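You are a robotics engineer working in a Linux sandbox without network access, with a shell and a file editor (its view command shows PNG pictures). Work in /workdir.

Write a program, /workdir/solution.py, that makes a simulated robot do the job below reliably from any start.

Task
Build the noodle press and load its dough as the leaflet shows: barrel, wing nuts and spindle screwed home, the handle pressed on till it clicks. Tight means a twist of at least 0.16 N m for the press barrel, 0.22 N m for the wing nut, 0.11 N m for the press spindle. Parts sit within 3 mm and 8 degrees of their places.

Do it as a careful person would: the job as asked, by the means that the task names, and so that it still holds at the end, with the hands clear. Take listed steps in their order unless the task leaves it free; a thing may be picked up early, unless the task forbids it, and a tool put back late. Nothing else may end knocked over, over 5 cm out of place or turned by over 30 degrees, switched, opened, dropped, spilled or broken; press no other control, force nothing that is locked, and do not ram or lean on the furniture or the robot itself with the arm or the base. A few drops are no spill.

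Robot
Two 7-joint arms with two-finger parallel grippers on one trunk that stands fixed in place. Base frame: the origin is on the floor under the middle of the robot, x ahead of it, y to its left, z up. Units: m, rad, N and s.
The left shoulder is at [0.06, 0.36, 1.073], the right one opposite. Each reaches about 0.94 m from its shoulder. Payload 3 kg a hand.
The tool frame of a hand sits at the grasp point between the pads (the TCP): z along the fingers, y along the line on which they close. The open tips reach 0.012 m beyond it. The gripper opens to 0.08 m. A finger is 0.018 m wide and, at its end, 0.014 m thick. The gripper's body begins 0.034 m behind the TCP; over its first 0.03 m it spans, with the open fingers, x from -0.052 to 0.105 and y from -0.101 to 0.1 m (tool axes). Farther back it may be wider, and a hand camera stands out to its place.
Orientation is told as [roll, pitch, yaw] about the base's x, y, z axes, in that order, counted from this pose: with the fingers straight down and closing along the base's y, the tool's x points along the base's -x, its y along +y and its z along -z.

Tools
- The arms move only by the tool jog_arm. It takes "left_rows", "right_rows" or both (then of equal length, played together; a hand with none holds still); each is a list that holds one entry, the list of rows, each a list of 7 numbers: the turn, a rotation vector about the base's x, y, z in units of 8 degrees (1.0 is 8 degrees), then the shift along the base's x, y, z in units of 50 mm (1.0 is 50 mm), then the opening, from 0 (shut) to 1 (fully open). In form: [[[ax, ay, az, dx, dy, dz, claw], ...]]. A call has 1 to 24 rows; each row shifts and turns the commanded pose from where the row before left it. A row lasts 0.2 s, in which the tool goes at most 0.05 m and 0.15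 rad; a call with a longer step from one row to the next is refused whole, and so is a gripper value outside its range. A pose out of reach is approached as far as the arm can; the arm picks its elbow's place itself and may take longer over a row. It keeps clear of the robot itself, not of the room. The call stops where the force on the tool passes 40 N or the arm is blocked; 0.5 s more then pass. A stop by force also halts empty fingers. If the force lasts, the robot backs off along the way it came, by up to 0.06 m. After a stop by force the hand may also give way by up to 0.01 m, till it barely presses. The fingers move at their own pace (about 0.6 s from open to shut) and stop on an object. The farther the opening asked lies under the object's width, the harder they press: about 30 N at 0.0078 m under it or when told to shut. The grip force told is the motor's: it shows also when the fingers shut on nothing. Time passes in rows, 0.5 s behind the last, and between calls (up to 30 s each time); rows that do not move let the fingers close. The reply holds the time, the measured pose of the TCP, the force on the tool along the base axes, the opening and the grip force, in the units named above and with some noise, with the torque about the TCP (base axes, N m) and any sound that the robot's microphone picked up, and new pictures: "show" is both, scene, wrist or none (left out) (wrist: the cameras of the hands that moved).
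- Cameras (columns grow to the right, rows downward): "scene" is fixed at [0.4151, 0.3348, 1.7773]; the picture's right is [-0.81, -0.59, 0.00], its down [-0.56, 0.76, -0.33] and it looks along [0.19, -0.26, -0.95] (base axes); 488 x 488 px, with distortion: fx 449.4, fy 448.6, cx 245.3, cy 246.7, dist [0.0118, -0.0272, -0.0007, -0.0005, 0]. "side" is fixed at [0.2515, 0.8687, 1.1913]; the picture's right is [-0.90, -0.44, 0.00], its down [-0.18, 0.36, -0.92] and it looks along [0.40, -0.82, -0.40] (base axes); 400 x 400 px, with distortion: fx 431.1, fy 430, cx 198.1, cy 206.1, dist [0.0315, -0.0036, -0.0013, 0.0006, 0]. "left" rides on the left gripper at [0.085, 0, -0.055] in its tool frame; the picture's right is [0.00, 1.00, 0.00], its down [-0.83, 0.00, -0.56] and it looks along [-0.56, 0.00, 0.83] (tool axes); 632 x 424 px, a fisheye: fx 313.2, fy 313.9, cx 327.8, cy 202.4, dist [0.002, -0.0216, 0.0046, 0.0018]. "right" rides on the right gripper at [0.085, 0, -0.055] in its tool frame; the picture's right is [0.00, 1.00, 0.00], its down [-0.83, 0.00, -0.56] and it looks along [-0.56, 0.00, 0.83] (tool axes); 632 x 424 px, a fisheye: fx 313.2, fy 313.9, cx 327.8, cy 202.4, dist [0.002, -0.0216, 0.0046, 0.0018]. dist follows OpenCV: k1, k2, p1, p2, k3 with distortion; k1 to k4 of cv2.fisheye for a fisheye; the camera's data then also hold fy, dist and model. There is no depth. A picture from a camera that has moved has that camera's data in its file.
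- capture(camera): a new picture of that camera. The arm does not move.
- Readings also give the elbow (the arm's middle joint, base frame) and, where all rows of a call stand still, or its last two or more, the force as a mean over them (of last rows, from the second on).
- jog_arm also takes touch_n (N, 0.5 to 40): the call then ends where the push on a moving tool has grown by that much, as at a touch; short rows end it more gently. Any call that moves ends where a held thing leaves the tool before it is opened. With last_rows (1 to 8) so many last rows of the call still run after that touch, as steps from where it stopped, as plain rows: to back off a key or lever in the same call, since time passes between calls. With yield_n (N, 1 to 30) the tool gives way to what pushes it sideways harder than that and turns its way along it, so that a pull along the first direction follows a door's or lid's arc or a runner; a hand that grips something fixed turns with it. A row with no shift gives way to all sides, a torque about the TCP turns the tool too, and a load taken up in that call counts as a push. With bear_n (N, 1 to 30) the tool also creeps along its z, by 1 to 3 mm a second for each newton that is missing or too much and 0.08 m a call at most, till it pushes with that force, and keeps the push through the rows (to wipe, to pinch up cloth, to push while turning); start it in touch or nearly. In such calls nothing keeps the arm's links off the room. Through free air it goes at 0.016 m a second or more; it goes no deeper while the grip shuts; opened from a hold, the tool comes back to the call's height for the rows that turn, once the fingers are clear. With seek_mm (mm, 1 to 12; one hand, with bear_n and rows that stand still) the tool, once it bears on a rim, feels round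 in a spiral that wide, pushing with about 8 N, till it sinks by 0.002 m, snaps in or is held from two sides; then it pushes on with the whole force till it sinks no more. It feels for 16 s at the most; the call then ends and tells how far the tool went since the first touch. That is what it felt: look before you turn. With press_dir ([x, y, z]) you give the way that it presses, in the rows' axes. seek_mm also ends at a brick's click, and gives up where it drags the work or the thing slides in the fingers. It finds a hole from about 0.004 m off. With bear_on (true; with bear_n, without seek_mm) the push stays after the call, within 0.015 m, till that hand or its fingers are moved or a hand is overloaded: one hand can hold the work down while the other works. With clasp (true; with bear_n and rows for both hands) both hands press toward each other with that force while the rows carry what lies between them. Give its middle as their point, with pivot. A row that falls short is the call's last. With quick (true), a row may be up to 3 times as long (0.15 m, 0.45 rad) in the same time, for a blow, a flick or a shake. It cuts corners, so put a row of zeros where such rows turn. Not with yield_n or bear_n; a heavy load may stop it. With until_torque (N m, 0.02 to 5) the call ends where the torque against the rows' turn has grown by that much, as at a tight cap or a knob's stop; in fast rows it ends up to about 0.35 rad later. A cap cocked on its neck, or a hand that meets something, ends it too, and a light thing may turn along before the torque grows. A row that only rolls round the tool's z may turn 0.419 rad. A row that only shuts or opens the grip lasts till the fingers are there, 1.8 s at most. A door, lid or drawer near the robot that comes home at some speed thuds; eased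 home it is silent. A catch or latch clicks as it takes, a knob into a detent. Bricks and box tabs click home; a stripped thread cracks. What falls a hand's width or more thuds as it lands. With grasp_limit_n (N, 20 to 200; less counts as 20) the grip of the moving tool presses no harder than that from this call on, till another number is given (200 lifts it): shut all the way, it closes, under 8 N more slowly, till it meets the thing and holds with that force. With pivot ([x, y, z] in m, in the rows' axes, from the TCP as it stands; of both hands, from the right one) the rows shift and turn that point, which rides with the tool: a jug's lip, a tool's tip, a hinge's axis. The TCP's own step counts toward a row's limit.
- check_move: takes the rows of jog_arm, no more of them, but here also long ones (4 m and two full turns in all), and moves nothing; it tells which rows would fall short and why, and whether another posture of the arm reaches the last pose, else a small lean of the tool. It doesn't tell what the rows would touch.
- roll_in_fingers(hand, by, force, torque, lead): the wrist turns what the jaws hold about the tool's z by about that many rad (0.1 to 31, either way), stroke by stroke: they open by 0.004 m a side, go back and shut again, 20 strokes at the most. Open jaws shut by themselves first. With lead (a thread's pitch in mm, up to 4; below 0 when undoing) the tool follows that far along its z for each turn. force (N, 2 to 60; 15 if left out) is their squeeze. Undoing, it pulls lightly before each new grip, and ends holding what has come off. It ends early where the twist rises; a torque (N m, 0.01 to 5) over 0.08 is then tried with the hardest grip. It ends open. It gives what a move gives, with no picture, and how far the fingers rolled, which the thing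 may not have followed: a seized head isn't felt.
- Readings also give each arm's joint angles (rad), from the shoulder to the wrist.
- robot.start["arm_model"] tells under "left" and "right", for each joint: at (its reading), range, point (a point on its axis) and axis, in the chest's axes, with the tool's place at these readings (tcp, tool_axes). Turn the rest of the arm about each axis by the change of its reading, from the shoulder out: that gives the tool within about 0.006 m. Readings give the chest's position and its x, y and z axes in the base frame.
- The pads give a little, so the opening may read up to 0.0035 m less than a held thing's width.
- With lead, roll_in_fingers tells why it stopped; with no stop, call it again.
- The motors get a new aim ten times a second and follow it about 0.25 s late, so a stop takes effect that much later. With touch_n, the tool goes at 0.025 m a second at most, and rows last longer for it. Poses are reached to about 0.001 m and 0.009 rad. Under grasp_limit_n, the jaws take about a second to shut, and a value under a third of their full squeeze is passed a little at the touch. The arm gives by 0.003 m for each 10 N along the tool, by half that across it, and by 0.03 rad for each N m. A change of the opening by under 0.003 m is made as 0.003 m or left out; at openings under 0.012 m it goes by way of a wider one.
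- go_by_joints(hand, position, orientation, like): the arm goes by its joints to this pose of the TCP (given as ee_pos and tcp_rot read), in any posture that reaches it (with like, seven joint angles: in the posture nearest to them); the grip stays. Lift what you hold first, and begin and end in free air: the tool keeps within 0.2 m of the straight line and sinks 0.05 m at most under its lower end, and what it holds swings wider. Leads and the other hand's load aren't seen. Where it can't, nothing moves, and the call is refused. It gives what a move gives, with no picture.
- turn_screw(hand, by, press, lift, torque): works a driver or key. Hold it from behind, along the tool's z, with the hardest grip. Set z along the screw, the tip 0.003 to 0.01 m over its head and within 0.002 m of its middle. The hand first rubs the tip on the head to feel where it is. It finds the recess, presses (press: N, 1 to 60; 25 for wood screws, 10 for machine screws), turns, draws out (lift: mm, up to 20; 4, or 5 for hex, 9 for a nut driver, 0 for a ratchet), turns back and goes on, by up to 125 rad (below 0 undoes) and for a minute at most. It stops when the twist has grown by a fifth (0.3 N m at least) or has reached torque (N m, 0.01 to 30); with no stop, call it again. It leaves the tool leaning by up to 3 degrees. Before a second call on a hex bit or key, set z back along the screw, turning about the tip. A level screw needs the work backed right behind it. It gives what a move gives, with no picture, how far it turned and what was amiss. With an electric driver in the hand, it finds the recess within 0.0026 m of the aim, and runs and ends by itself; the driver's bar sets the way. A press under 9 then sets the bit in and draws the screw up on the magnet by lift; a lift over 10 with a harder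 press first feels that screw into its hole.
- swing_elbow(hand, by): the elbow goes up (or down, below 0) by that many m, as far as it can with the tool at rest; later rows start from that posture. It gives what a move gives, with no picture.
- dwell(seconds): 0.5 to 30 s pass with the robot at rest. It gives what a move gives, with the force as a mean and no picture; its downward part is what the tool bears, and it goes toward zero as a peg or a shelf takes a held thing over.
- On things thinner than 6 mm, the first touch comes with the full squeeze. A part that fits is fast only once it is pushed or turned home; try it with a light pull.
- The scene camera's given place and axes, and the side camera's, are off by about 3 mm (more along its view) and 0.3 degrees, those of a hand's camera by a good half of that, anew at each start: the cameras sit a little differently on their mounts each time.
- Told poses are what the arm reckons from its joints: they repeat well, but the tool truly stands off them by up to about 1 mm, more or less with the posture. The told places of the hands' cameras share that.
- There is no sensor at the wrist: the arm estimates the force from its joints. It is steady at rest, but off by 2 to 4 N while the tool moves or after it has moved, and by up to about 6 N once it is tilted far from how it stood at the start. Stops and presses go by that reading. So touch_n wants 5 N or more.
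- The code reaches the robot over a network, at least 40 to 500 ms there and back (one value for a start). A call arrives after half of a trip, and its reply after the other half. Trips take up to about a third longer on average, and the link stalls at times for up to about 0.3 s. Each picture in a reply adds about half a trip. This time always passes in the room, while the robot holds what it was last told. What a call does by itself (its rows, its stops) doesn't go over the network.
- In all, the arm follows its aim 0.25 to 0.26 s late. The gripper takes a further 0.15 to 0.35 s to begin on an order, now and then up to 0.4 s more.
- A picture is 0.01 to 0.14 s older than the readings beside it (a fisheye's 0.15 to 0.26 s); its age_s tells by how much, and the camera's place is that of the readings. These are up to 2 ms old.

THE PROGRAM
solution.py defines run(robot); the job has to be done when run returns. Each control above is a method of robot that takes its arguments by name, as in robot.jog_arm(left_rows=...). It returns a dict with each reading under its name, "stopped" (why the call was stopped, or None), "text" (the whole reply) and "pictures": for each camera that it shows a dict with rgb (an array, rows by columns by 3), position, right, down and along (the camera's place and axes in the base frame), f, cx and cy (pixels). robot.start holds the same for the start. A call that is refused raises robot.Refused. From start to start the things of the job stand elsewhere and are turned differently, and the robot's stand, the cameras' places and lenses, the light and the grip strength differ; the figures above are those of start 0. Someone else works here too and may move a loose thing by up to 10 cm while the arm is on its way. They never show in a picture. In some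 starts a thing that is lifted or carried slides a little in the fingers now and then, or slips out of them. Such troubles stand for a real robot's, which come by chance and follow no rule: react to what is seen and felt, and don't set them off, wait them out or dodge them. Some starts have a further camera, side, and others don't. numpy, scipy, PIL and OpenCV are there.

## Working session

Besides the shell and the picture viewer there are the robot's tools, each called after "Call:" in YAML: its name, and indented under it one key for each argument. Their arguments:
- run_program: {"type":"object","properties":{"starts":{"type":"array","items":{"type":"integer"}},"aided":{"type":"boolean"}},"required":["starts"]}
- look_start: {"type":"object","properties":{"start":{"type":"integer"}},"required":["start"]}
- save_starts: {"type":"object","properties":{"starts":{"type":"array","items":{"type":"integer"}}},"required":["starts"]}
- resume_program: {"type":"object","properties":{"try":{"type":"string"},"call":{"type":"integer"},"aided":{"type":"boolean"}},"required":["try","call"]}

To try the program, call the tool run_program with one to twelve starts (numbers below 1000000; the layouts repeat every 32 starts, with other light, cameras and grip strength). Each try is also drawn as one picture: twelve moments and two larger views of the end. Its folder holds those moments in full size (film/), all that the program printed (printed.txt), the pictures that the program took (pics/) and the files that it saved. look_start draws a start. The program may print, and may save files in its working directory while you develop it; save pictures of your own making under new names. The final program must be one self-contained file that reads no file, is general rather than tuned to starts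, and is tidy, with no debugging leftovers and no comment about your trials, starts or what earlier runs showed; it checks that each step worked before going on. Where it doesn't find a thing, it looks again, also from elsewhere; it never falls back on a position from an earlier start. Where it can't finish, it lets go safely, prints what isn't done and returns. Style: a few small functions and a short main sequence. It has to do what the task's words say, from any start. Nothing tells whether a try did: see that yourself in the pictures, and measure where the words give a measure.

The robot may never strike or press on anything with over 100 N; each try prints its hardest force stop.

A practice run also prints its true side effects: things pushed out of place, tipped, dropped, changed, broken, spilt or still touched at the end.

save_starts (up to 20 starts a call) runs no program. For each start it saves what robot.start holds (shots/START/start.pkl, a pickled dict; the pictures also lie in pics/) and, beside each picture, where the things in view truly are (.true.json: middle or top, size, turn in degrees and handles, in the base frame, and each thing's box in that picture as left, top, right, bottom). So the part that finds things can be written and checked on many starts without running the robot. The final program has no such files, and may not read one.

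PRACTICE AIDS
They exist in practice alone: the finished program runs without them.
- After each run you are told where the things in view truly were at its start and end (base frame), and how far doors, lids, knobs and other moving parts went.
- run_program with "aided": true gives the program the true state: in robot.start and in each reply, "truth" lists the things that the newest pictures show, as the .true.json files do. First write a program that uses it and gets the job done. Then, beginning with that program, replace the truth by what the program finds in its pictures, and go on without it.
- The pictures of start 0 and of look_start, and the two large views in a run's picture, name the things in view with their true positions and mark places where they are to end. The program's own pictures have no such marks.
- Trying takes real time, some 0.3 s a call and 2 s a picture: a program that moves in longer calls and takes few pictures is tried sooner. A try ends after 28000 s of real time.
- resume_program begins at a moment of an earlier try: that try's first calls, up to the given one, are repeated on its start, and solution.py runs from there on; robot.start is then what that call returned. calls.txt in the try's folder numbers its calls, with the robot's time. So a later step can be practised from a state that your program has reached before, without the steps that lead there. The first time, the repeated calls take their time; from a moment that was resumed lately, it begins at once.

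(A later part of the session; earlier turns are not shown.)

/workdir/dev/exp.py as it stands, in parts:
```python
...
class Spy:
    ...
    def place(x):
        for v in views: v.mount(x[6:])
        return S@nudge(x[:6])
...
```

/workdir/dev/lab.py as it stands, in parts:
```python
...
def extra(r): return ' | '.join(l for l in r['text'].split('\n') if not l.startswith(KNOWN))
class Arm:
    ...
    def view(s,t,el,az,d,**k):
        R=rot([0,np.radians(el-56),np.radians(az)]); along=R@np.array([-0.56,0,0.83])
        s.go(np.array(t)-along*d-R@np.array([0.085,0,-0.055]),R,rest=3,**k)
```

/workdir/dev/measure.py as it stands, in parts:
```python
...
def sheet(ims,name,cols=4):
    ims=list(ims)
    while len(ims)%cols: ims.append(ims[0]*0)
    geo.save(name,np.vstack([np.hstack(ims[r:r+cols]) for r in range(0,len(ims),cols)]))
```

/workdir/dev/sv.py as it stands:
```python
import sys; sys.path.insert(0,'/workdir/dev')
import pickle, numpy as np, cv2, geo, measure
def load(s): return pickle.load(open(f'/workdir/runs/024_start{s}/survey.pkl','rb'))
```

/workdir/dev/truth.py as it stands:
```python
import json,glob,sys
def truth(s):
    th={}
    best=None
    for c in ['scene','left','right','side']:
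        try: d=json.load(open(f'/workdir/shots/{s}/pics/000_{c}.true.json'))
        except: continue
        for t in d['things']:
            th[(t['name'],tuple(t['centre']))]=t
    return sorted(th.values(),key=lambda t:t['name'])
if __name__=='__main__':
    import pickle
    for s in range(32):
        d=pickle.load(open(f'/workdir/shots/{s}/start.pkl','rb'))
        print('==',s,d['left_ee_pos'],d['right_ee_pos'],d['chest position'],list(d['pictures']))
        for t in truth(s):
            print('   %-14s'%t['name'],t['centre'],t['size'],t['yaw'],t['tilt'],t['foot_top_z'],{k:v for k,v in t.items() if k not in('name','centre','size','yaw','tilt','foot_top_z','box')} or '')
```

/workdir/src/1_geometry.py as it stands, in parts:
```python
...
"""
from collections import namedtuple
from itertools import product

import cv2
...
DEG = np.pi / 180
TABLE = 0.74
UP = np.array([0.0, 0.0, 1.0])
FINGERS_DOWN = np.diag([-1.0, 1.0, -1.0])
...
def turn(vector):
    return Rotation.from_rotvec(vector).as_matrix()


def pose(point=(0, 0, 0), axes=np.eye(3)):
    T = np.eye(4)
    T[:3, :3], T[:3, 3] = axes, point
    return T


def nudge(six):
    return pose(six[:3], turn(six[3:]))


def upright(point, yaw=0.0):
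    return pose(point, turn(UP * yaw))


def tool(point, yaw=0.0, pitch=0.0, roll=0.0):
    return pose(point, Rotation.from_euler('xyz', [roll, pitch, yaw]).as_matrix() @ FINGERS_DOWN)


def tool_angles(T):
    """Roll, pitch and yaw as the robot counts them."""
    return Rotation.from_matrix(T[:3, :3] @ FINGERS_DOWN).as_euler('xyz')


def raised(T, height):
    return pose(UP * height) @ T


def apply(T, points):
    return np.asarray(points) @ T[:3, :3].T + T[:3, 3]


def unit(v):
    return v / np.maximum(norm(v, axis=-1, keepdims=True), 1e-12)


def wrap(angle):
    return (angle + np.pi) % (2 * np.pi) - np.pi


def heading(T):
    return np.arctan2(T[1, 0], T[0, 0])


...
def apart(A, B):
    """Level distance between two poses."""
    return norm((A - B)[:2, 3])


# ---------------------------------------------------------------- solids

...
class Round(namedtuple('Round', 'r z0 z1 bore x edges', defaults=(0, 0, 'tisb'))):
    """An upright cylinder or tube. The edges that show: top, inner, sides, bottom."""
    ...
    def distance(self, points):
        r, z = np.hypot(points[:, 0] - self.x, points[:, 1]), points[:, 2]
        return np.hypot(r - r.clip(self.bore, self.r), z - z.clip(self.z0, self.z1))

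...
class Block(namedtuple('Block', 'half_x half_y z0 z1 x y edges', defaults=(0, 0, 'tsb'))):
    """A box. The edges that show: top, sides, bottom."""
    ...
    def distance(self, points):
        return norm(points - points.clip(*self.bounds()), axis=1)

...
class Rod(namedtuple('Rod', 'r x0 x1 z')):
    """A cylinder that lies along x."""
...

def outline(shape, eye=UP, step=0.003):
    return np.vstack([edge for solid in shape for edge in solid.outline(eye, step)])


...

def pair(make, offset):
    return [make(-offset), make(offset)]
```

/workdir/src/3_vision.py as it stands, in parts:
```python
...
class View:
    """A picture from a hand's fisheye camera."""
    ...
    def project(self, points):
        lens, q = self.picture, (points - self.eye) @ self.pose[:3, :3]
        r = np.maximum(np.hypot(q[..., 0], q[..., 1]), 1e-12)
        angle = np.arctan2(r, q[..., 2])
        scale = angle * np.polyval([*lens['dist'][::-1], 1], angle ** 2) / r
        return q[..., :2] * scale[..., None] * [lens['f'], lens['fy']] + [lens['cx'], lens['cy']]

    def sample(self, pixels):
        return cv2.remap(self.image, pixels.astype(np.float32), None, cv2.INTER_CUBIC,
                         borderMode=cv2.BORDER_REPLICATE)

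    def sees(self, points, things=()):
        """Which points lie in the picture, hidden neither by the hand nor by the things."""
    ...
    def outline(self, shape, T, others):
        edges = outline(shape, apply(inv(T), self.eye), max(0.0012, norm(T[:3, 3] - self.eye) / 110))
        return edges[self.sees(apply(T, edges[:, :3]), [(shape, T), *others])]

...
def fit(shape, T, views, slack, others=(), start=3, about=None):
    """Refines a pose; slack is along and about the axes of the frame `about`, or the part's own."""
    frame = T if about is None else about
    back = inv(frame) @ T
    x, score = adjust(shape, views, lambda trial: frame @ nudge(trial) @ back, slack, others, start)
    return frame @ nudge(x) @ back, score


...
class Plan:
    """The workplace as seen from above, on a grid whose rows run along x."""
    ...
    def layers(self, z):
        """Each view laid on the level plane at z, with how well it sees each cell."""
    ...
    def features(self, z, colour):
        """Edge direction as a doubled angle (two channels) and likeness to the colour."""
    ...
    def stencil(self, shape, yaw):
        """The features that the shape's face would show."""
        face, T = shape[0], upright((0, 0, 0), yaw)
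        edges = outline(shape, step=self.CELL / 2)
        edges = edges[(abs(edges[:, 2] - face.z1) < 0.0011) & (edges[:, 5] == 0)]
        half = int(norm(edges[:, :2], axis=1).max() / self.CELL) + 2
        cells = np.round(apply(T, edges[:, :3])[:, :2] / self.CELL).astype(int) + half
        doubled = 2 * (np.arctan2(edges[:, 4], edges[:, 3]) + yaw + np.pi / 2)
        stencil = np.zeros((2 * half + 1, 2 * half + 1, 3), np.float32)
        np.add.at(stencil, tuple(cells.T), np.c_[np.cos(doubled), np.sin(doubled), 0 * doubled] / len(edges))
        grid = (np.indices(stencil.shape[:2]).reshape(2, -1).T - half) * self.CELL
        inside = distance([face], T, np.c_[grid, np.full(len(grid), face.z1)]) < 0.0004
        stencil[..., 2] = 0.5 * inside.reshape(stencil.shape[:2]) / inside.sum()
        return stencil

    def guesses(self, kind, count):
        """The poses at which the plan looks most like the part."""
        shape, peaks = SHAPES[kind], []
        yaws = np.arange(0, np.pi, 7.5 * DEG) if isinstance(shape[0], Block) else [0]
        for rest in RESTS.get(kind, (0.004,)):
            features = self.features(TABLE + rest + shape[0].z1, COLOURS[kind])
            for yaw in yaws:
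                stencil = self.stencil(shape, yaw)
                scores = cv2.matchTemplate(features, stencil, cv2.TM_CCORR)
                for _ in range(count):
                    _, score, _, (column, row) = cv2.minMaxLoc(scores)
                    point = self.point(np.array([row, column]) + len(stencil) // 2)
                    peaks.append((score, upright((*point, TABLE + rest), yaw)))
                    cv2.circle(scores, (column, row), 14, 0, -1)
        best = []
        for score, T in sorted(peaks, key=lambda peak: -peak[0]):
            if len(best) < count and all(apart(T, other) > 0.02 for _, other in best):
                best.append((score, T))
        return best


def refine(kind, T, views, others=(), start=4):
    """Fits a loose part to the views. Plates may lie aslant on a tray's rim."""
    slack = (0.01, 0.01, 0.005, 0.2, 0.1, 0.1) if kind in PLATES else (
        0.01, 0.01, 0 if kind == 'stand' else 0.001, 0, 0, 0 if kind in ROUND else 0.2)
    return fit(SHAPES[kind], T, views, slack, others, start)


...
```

```bash
cd /workdir/src && python3 - <<'EOF'
s=open('1_geometry.py').read()
s=s.replace("from collections import namedtuple\n","from collections import namedtuple\nfrom functools import lru_cache\n")
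s=s.replace('''def outline(shape, eye=UP, step=0.003):
    return np.vstack([edge for solid in shape for edge in solid.outline(eye, step)])
''','''def outline(shape, eye, step):
    return np.vstack([edge for solid in shape for edge in solid.outline(eye, step)])


@lru_cache(maxsize=None)
def skeleton(shape):
    """Points along the edges of a shape."""
    return outline(shape, np.ones(3), 0.004)[:, :3]
''')
s=s.replace('''def pair(make, offset):''','''def gap(shape, T, things):
    """The least room between a shape and any of the things, each a shape with its pose."""
    points = apply(T, skeleton(shape))
    return min([1.0] + [min(distance(other, at, points).min(), distance(shape, T, apply(at, skeleton(other))).min())
                        for other, at in things if apart(at, T) < 0.25])


def pair(make, offset):''')
s=s.replace('''def apply(T, points):''','''def no_lower(T, z):
    return raised(T, max(0, z - T[2, 3]))


def apply(T, points):''')
s=s.replace('''# ---------------------------------------------------------------- solids''','''def cheapest(options, extra):
    """Of (cost, choice) pairs, the one whose cost and extra(choice) together are least."""
    best = np.inf, None
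    for cost, choice in sorted(options, key=lambda option: option[0]):
        if cost >= best[0]:
            break
        cost += extra(choice)
        if cost < best[0]:
            best = cost, choice
    return best


# ---------------------------------------------------------------- solids''')
open('1_geometry.py','w').write(s)
EOF
cat > 2_parts.py <<'EOF'
# ---------------------------------------------------------------- the parts and the hand

POST = 0.06
POST_TOP = 0.1837

# The first solid of each shape has the top face by which the part is recognised.
SHAPES = {
    'stand': (Block(0.0845, 0.0545, 0, 0.0098, edges='tb'), Round(0.0393, 0.0108, 0.0108, edges='t'),
              *pair(lambda x: Round(0.0079, 0.01, 0.0586, x=x), POST),
              *pair(lambda x: Round(0.0038, 0.0586, POST_TOP, x=x, edges='ts'), POST)),
    'cradle': (Block(0.075, 0.034, 0, 0.007), Round(0.0329, 0.007, 0.0186, 0.0295),
               Round(0.019, 0.007, 0.007, edges='t'),
               *pair(lambda x: Round(0.0046, 0.007, 0.007, x=x, edges='t'), POST)),
    'bridge': (Block(0.075, 0.015, 0, 0.0096), Round(0.0127, 0.0096, 0.0177, 0.0078),
               *pair(lambda x: Round(0.0046, 0.0096, 0.0096, x=x, edges='t'), POST)),
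    'bowl': (Round(0.0446, 0.004, 0.036, 0.0435, edges='tsb'),),
    'barrel': (Round(0.027, 0.057, 0.0595, 0.0248, edges='ti'), Round(0.028, 0.043, 0.057, 0.0245, edges='s'),
               Round(0.0272, 0, 0.043, 0.0245, edges='sb')),
    'disc': (Round(0.0261, 0.001, 0.003, edges='t'),),
    'piston': (Round(0.0229, 0, 0.0106), Round(0.008, 0.0106, 0.029)),
    'dough': (Round(0.021, 0.0044, 0.0197),),
    'spindle': (Round(0.0136, 0.048, 0.0613), Round(0.0054, 0, 0.048, edges='sb'),
                Round(0.0038, 0.0613, 0.0758, edges='ts')),
    'handle': (Round(0.0118, 0, 0.0177, 0.0055), Rod(0.0078, 0.0245, 0.056, 0.009),
               Rod(0.0078, -0.056, -0.0245, 0.009)),
    'spacer': (Round(0.0089, 0, 0.09, 0.006),),
    'nut': (Round(0.0081, 0, 0.0108, 0.0041),
            *pair(lambda x: Block(0.0032, 0.0016, 0.008, 0.0196, x, edges='t'), 0.0142)),
}
PLATES = ('cradle', 'bridge')
WINGED = ('nut', 'handle')

# Colours as log(red / green) and log(blue / green), and how far they may stray.
TEAL, BRASS, PALE, STEEL = (-0.22, -0.16, 0.13), (0.3, -0.85, 0.3), (0.03, -0.08, 0.12), (0.08, -0.12, 0.2)

# How a part looks: its colour, the score of a good match, and the heights over the table at which to seek it.
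Look = namedtuple('Look', 'colour good rests', defaults=((0.004,),))
LOOKS = {
    'stand': Look(TEAL, 1.5, (0,)), 'cradle': Look(TEAL, 1.55, (0.002, 0.012)),
    'bridge': Look(TEAL, 1.55, (0.002, 0.012)), 'bowl': Look(STEEL, 1.8), 'barrel': Look((0.15, -0.5, 0.35), 1.85),
    'disc': Look(BRASS, 2.15, (0.013, 0.003)), 'piston': Look(BRASS, 1.7), 'dough': Look(PALE, 1.95),
    'spindle': Look(STEEL, 1.75), 'handle': Look(STEEL, 1.85), 'spacer': Look(STEEL, 1.65), 'nut': Look(BRASS, 1.65),
}

# How a part is gripped: the fingertips' height over its underside, its width there, the opening for
# coming and going, and how far beside its middle.
Grip = namedtuple('Grip', 'tip width opening aside', defaults=(0,))
GRIPS = {
    'bowl': Grip(0.016, 0.0032, 0.024, -0.044), 'cradle': Grip(0.0085, 0.065, 0.08),
    'disc': Grip(-0.001, 0.051, 0.066), 'barrel': Grip(0.045, 0.056, 0.068), 'dough': Grip(0.009, 0.039, 0.056),
    'piston': Grip(0.015, 0.0175, 0.03), 'spacer': Grip(0.076, 0.0175, 0.032), 'bridge': Grip(0.011, 0.0245, 0.04),
    'nut': Grip(0.005, 0.016, 0.03), 'spindle': Grip(0.05, 0.0267, 0.04), 'handle': Grip(0.003, 0.0235, 0.038),
}

# A thread: its pitch, the turns till it is home, the twist asked for, a stroke and the opening between strokes.
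Thread = namedtuple('Thread', 'pitch turns twist stroke opening')
THREADS = {
    'barrel': Thread(0.0025, 2.0, 0.16, 76 * DEG, 0.066),
    'nut': Thread(0.00125, 5.8, 0.22, 170 * DEG, 0.046),
    'spindle': Thread(0.00175, 5.9, 0.11, 170 * DEG, 0.038),
}

# The leaflet's steps: the part, its place along the stand, and the heights of its underside where it
# meets the press, where the hand has brought it home, and where it ends.
Step = namedtuple('Step', 'name kind x entry stop seat')
STEPS = (
    Step('bowl on its ring', 'bowl', 0, 0.02, 0.012, 0.012),
    Step('cradle over the posts', 'cradle', 0, POST_TOP, 0.06, 0.06),
    Step('disc in the cradle', 'disc', 0, 0.083, 0.08, 0.068),
    Step('barrel screwed in', 'barrel', 0, 0.08, 0.077, 0.072),
    Step('first lump of dough', 'dough', 0, 0.132, 0.123, 0.072),
    Step('second lump of dough', 'dough', 0, 0.132, 0.123, 0.096),
    Step('piston on the dough', 'piston', 0, 0.132, 0.12, 0.12),
    Step('first spacer', 'spacer', -POST, POST_TOP, 0.068, 0.068),
    Step('second spacer', 'spacer', POST, POST_TOP, 0.068, 0.068),
    Step('bridge over the posts', 'bridge', 0, POST_TOP, 0.158, 0.158),
    Step('first wing nut screwed on', 'nut', -POST, POST_TOP, 0.175, 0.168),
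    Step('second wing nut screwed on', 'nut', POST, POST_TOP, 0.175, 0.168),
    Step('spindle screwed in', 'spindle', 0, 0.176, 0.16, 0.15),
    Step('handle pressed on', 'handle', 0, 0.226, 0.213, 0.212),
)

# The hand in the tool frame: body, side box, camera with its stalk, and wrist.
PALM = (Block(0.022, 0.102, -0.105, -0.034),)
BODY = (Block(0.027, 0.102, -0.105, -0.034), Block(0.012, 0.016, -0.078, -0.04, -0.04),
        Block(0.019, 0.013, -0.08, -0.045, 0.091), Block(0.025, 0.006, -0.11, -0.068, 0.05), Round(0.046, -0.2, -0.105))


def fingers(opening):
    return (*pair(lambda y: Block(0.0095, 0.0075, -0.012, 0.012, 0, y), opening / 2 + 0.007),
            *pair(lambda y: Block(0.0105, 0.013, -0.034, -0.008, 0, y), opening / 2 + 0.013))


class Part:
    def __init__(self, kind, T):
        self.kind, self.shape, self.pose = kind, SHAPES[kind], T
        self.mounted = kind == 'stand'


EOF
python3 - <<'EOF'
s=open('3_vision.py').read()
s=s.replace("[lens['cx'], lens['cy']]","[lens['cx'] - 0.5, lens['cy'] - 0.5]")
s=s.replace("outline(shape, step=self.CELL / 2)","outline(shape, UP, self.CELL / 2)")
s=s.replace("for rest in RESTS.get(kind, (0.004,)):","for rest in LOOKS[kind].rests:").replace("COLOURS[kind]","LOOKS[kind].colour")
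s=s[:s.index("def refine(")]+'''class Table:
    """Tells where the table top is bare."""

    def __init__(self, views, stand):
        self.plan = Plan(views)
        around = apply(stand, outline([Block(0.105, 0.075, 0, 0, edges='t')], UP, 0.004)[:, :3])
        colours = np.vstack([view.sample(view.project(around)[None])[0][view.sees(around)] for view in views])
        red, green, blue = np.log(np.median(colours, axis=0) + 6)
        bare = self.plan.features(TABLE, (red - green, blue - green, 0.11))[..., 2] > 0.45
        bare = cv2.morphologyEx(bare.astype(np.uint8), cv2.MORPH_CLOSE, np.ones((3, 3)))
        self.bare = np.pad(bare[1:-1, 1:-1], 1)

    def cells(self, points):
        return np.round((points[:, :2] - self.plan.corner) / Plan.CELL).astype(int).clip(0, np.array(self.bare.shape) - 1)

    def room(self, lifted=()):
        """A function for the distance from points to anything but bare table, once the parts are lifted."""
        bare = self.bare.copy()
        for part in lifted:
            hull = cv2.convexHull(self.cells(apply(part.pose, skeleton(part.shape[:1])))[:, ::-1].astype(np.int32))
            cv2.fillConvexPoly(bare, hull, 1)
            cv2.polylines(bare, [hull], True, 1, 13)
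        rooms = cv2.distanceTransform(bare, cv2.DIST_L2, 3) * Plan.CELL
        return lambda points: rooms[tuple(self.cells(points).T)].min()


def refine(kind, T, views, others=(), start=4):
    """Fits a loose part to the views. Plates may lie aslant on a tray's rim."""
    lean = (0.2, 0.1) if kind in PLATES else (0, 0)
    yaw = 0.2 if kind in ('stand', *PLATES, *WINGED) else 0
    return fit(SHAPES[kind], T, views, (0.01, 0.01, 0 if kind == 'stand' else 0.004, *lean, yaw), others, start)


def variants(kind):
    """Turns to try besides what the top face tells."""
    if kind in PLATES:
        return [nudge([0, 0, 0, roll, 0, 0]) for roll in (0, -0.4, 0.4)]
    return [upright((0, 0, 0), yaw) for yaw in (np.arange(0, np.pi, 15 * DEG) if kind in WINGED else [0])]


def sightings(kind, plan, known):
    """Where parts of this kind may be, away from the known things, each with a score near 1 if it is good."""
    for look, guess in plan.guesses(kind, 5):
        if look > 0.4 * LOOKS[kind].good - 0.12 and all(apart(guess, T) > 0.025 for _, T in known):
            views = sorted(plan.views, key=lambda view: apart(view.pose, guess))[:2]
            tries = [refine(kind, guess @ variant, views[:1], start=1.5) for variant in variants(kind)]
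            T, score = refine(kind, guess @ variants(kind)[np.argmax([score for _, score in tries])], views)
            if apart(T, guess) < 0.02:
                yield (look + score) / LOOKS[kind].good, kind, T


def recognise(kinds, plans, known):
    """Finds parts of these kinds, the best matches first, no two in one place."""
    missing, found = list(kinds), []
    seen = [each for kind in sorted(set(kinds)) for plan in plans for each in sightings(kind, plan, known)]
    for score, kind, T in sorted(seen, key=lambda each: -each[0]):
        taken = known + [(part.shape, part.pose) for part in found]
        centre = apply(T, [[0, 0, 0.005]])
        if score > 0.75 and kind in missing and all(
                apart(T, at) > 0.025 and distance(shape, at, centre)[0] > 0.005 for shape, at in taken):
            missing.remove(kind)
            found.append(Part(kind, T))
    return found


'''
open('3_vision.py','w').write(s)
EOF
cat > 4_arm.py <<'EOF'
# ---------------------------------------------------------------- moving

class Arm:
    """One arm. It is kept in an upright plane through its shoulder, the elbow up."""
    UPPER, LOWER, REACH = 0.3266, 0.3928, 0.713

    def __init__(self, robot, name):
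        self.robot, self.name, self.side = robot, name, 1 if name == 'left' else -1
        self.shoulder = np.array([0.06, 0.36 * self.side, 1.073])
        self.home = tool((0.42, 0.04 + 0.37 * self.side, 1.05))
        self.reply, self.opening, self.mount = robot.start, 0.08, np.zeros(6)
        self.part, self.hold = None, None

    def read(self, key):
        return np.array(self.reply[f'{self.name}_{key}'])

    @property
    def now(self):
        return tool(self.read('ee_pos'), *self.read('tcp_rot')[::-1])

    @property
    def width(self):
        return float(self.read('gripper_width'))

    def wrist(self, T):
        """The wrist's bearing from the shoulder, how far out it is and how far up."""
        axis = T[:3, 2]
        point = T[:3, 3] - 0.207 * axis - self.shoulder
        out = point * [1, 1, 0]
        point -= 0.088 * unit(out - (out @ axis) * axis)
        return np.arctan2(point[1], point[0]), np.hypot(*point[:2]), point[2]

    def stretch(self, T):
        return np.hypot(*self.wrist(T)[1:])

    def roll(self, T):
        """The last joint's angle, which is 0 with the camera toward the shoulder."""
        return wrap(self.side * (heading(T @ pose(axes=FINGERS_DOWN)) - self.wrist(T)[0]) + 0.785) - 0.785

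    def strain(self, T):
        """0 for an easy pose, more toward the arm's limits, infinite beyond them."""
        stretch, roll = self.stretch(T), self.roll(T)
        if stretch > self.REACH or not -3.45 < roll < 1.85 or T[2, 2] > -np.cos(37 * DEG):
            return np.inf
        return 25 * max(0, stretch - 0.695) + 0.1 * abs(roll + 0.2)

    def posture(self, T):
        bearing, out, up = self.wrist(T)
        a, b, d = self.UPPER, self.LOWER, np.hypot(out, up)
        shoulder = np.arctan2(out, up) - np.arccos(min(1, (a * a + d * d - b * b) / (2 * a * d))) - 0.2554
        elbow = np.arctan2(out, up) + np.arccos(min(1, (b * b + d * d - a * a) / (2 * b * d))) + 0.2116 - shoulder
        return [-self.side * bearing, shoulder, 0, elbow, 0, np.pi - shoulder - elbow, self.roll(T)]

    def drawn_in(self, T):
        """The pose, brought toward the shoulder as far as it takes to reach it."""
        inward = pose(0.003 * unit((self.shoulder - T[:3, 3]) * [1, 1, 0]))
        while self.stretch(T) > 0.708:
            T = inward @ T
        return T

    def rows(self, shift=(0, 0, 0), spin=(0, 0, 0), count=1):
        row = [*np.divide(spin, 8 * DEG * count), *np.divide(shift, 0.05 * count), self.opening / 0.08]
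        return [[float(value) for value in row]] * count

    def jog(self, rows, **options):
        """Plays the rows; tells whether they ran to their end."""
        for first in range(0, len(rows), 24):
            self.reply = self.robot.jog_arm(**{f'{self.name}_rows': [rows[first:first + 24]]}, **options)
            if self.reply['stopped']:
                return False
        return True

    def move(self, goal, step=0.04, spin=0.12, rest=1, **options):
        now = self.now
        shift, twist = (goal - now)[:3, 3], Rotation.from_matrix(goal[:3, :3] @ now[:3, :3].T).as_rotvec()
        count = int(np.ceil(max(norm(shift) / step, norm(twist) / spin, 1)))
        return self.jog(self.rows(shift, twist, count) + self.rows() * rest, **options)

    def feel(self, goal, step=0.002):
        """Moves slowly and stops at a touch; tells whether the way was free."""
        return self.move(goal, step, touch_n=6)

    def wait(self, count=3):
        self.jog(self.rows() * count)

    def grip(self, opening):
        self.opening = opening
        self.jog(self.rows())

    def settle(self, goal, point=(0, 0, 0)):
        """Brings a point of the tool frame exactly to where the goal has it."""
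        for gain in (1, 0.8, 0.8, 0.8):
            now = self.now
            miss = apply(goal, point) - apply(now, point)
            twist = Rotation.from_matrix(goal[:3, :3] @ now[:3, :3].T).as_rotvec()
            if norm(miss * [1, 1, 0.3]) < 0.0003 and norm(twist) < 0.005:
                break
            axes = turn(gain * twist) @ now[:3, :3]
            self.move(pose(apply(now, point) + gain * miss - axes @ point, axes), 0.01, 0.06, rest=2)

    def travel(self, goal):
        """Goes by the joints, through free air."""
        self.reply = self.robot.go_by_joints(
            hand=self.name, position=goal[:3, 3].tolist(), orientation=tool_angles(goal).tolist(),
            like=[float(angle) for angle in self.posture(goal)])

    def look(self):
        picture = self.robot.capture(camera=self.name)['pictures'][self.name]
        return View(picture, (fingers(self.width) + PALM, self.now), self.mount)

    def holds(self):
        grip = GRIPS[self.part.kind]
        return abs(self.width - grip.width) < min(0.012, 0.6 * grip.width) and self.read('grip_force') > 0.7


EOF
cat > /workdir/dev/build.py <<'EOF'
import glob
open('/workdir/dev/main.py','w').write(''.join(open(f).read() for f in sorted(glob.glob('/workdir/src/*.py'))).rstrip('\n')+'\n')
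EOF
cat > /workdir/dev/tfind.py <<'EOF'
import sys,time; sys.path.insert(0,'/workdir/dev')
import build
from sv import load
from truth import truth
from main import *
import geo,measure
NAME=dict(stand='press stand',cradle='barrel cradle',bridge='press bridge',bowl='noodle bowl',barrel='press barrel',disc='noodle disc',piston='press piston',dough='dough lump',spindle='press spindle',handle='press handle',spacer='spacer tube',nut='wing nut')
def perr(p,T):
    t=min([t for t in T if t['name']==NAME[p.kind]],key=lambda t:norm(p.pose[:2,3]-t['centre'][:2])); return apply(p.pose,[0,0,t['size'][2]/2])-t['centre'],t
if __name__=='__main__':
  ims=[]
  for s in range(int(sys.argv[1]),int(sys.argv[2])):
    t0=time.time(); d=load(s); T=truth(s); V=[View(p,(fingers(w)+PALM,n),np.zeros(6)) for p,n,w in d]
    kinds=['stand']+[st.kind for st in STEPS]
    F=recognise(kinds,[Plan(V[0::2]),Plan(V[1::2])],[])
    print(s,round(time.time()-t0,1),len(F),[(p.kind,np.round(perr(p,T)[0]*1000).tolist()) for p in F if norm(perr(p,T)[0])>.005])
    tb=Table(V,[p for p in F if p.kind=='stand'][0].pose); im=sum(i*w[...,None] for i,w in tb.plan.layers(TABLE))/(1e-3+sum(w for i,w in tb.plan.layers(TABLE)))[...,None]
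    im[tb.bare>0]*=[.5,1.2,.5]; ims.append(cv2.resize(im.clip(0,255).astype(np.uint8)[::-1,::-1],(500,280)))
  measure.sheet(ims,'t%s.png'%sys.argv[1],3)
EOF
cd /workdir/dev && python3 build.py && (OMP_NUM_THREADS=1 python3 tfind.py 0 6 > /tmp/a.txt & sleep 1; OMP_NUM_THREADS=1 python3 tfind.py 6 12 > /tmp/b.txt; wait; cat /tmp/a.txt /tmp/b.txt); python3 -c "
import cv2,numpy as np; cv2.imwrite('/workdir/view/t.png',np.vstack([cv2.imread('/workdir/view/t%d.png'%i) for i in (0,6)]))"
```

```text
0 17.2 15 []
1 16.6 15 [('cradle', [-1.0, -4.0, -5.0])]
2 17.5 14 [('spacer', [4.0, -2.0, -4.0]), ('barrel', [4.0, -2.0, -5.0])]
3 16.8 15 []
4 17.4 15 []
5 19.1 15 [('dough', [-1.0, 1.0, -5.0]), ('disc', [2.0, -0.0, -7.0])]
6 17.6 15 [('spacer', [1.0, -2.0, -5.0]), ('handle', [1.0, -2.0, -5.0]), ('spacer', [1.0, -2.0, -5.0])]
7 16.4 15 [('dough', [3.0, -0.0, -6.0]), ('bowl', [-2.0, -0.0, 5.0])]
8 17.1 15 [('dough', [1.0, -3.0, -4.0]), ('nut', [2.0, -3.0, -4.0]), ('nut', [2.0, -3.0, -4.0]), ('dough', [2.0, -1.0, -7.0])]
9 16.9 15 []
10 16.9 15 [('dough', [2.0, 1.0, -6.0])]
11 19.7 15 []
```

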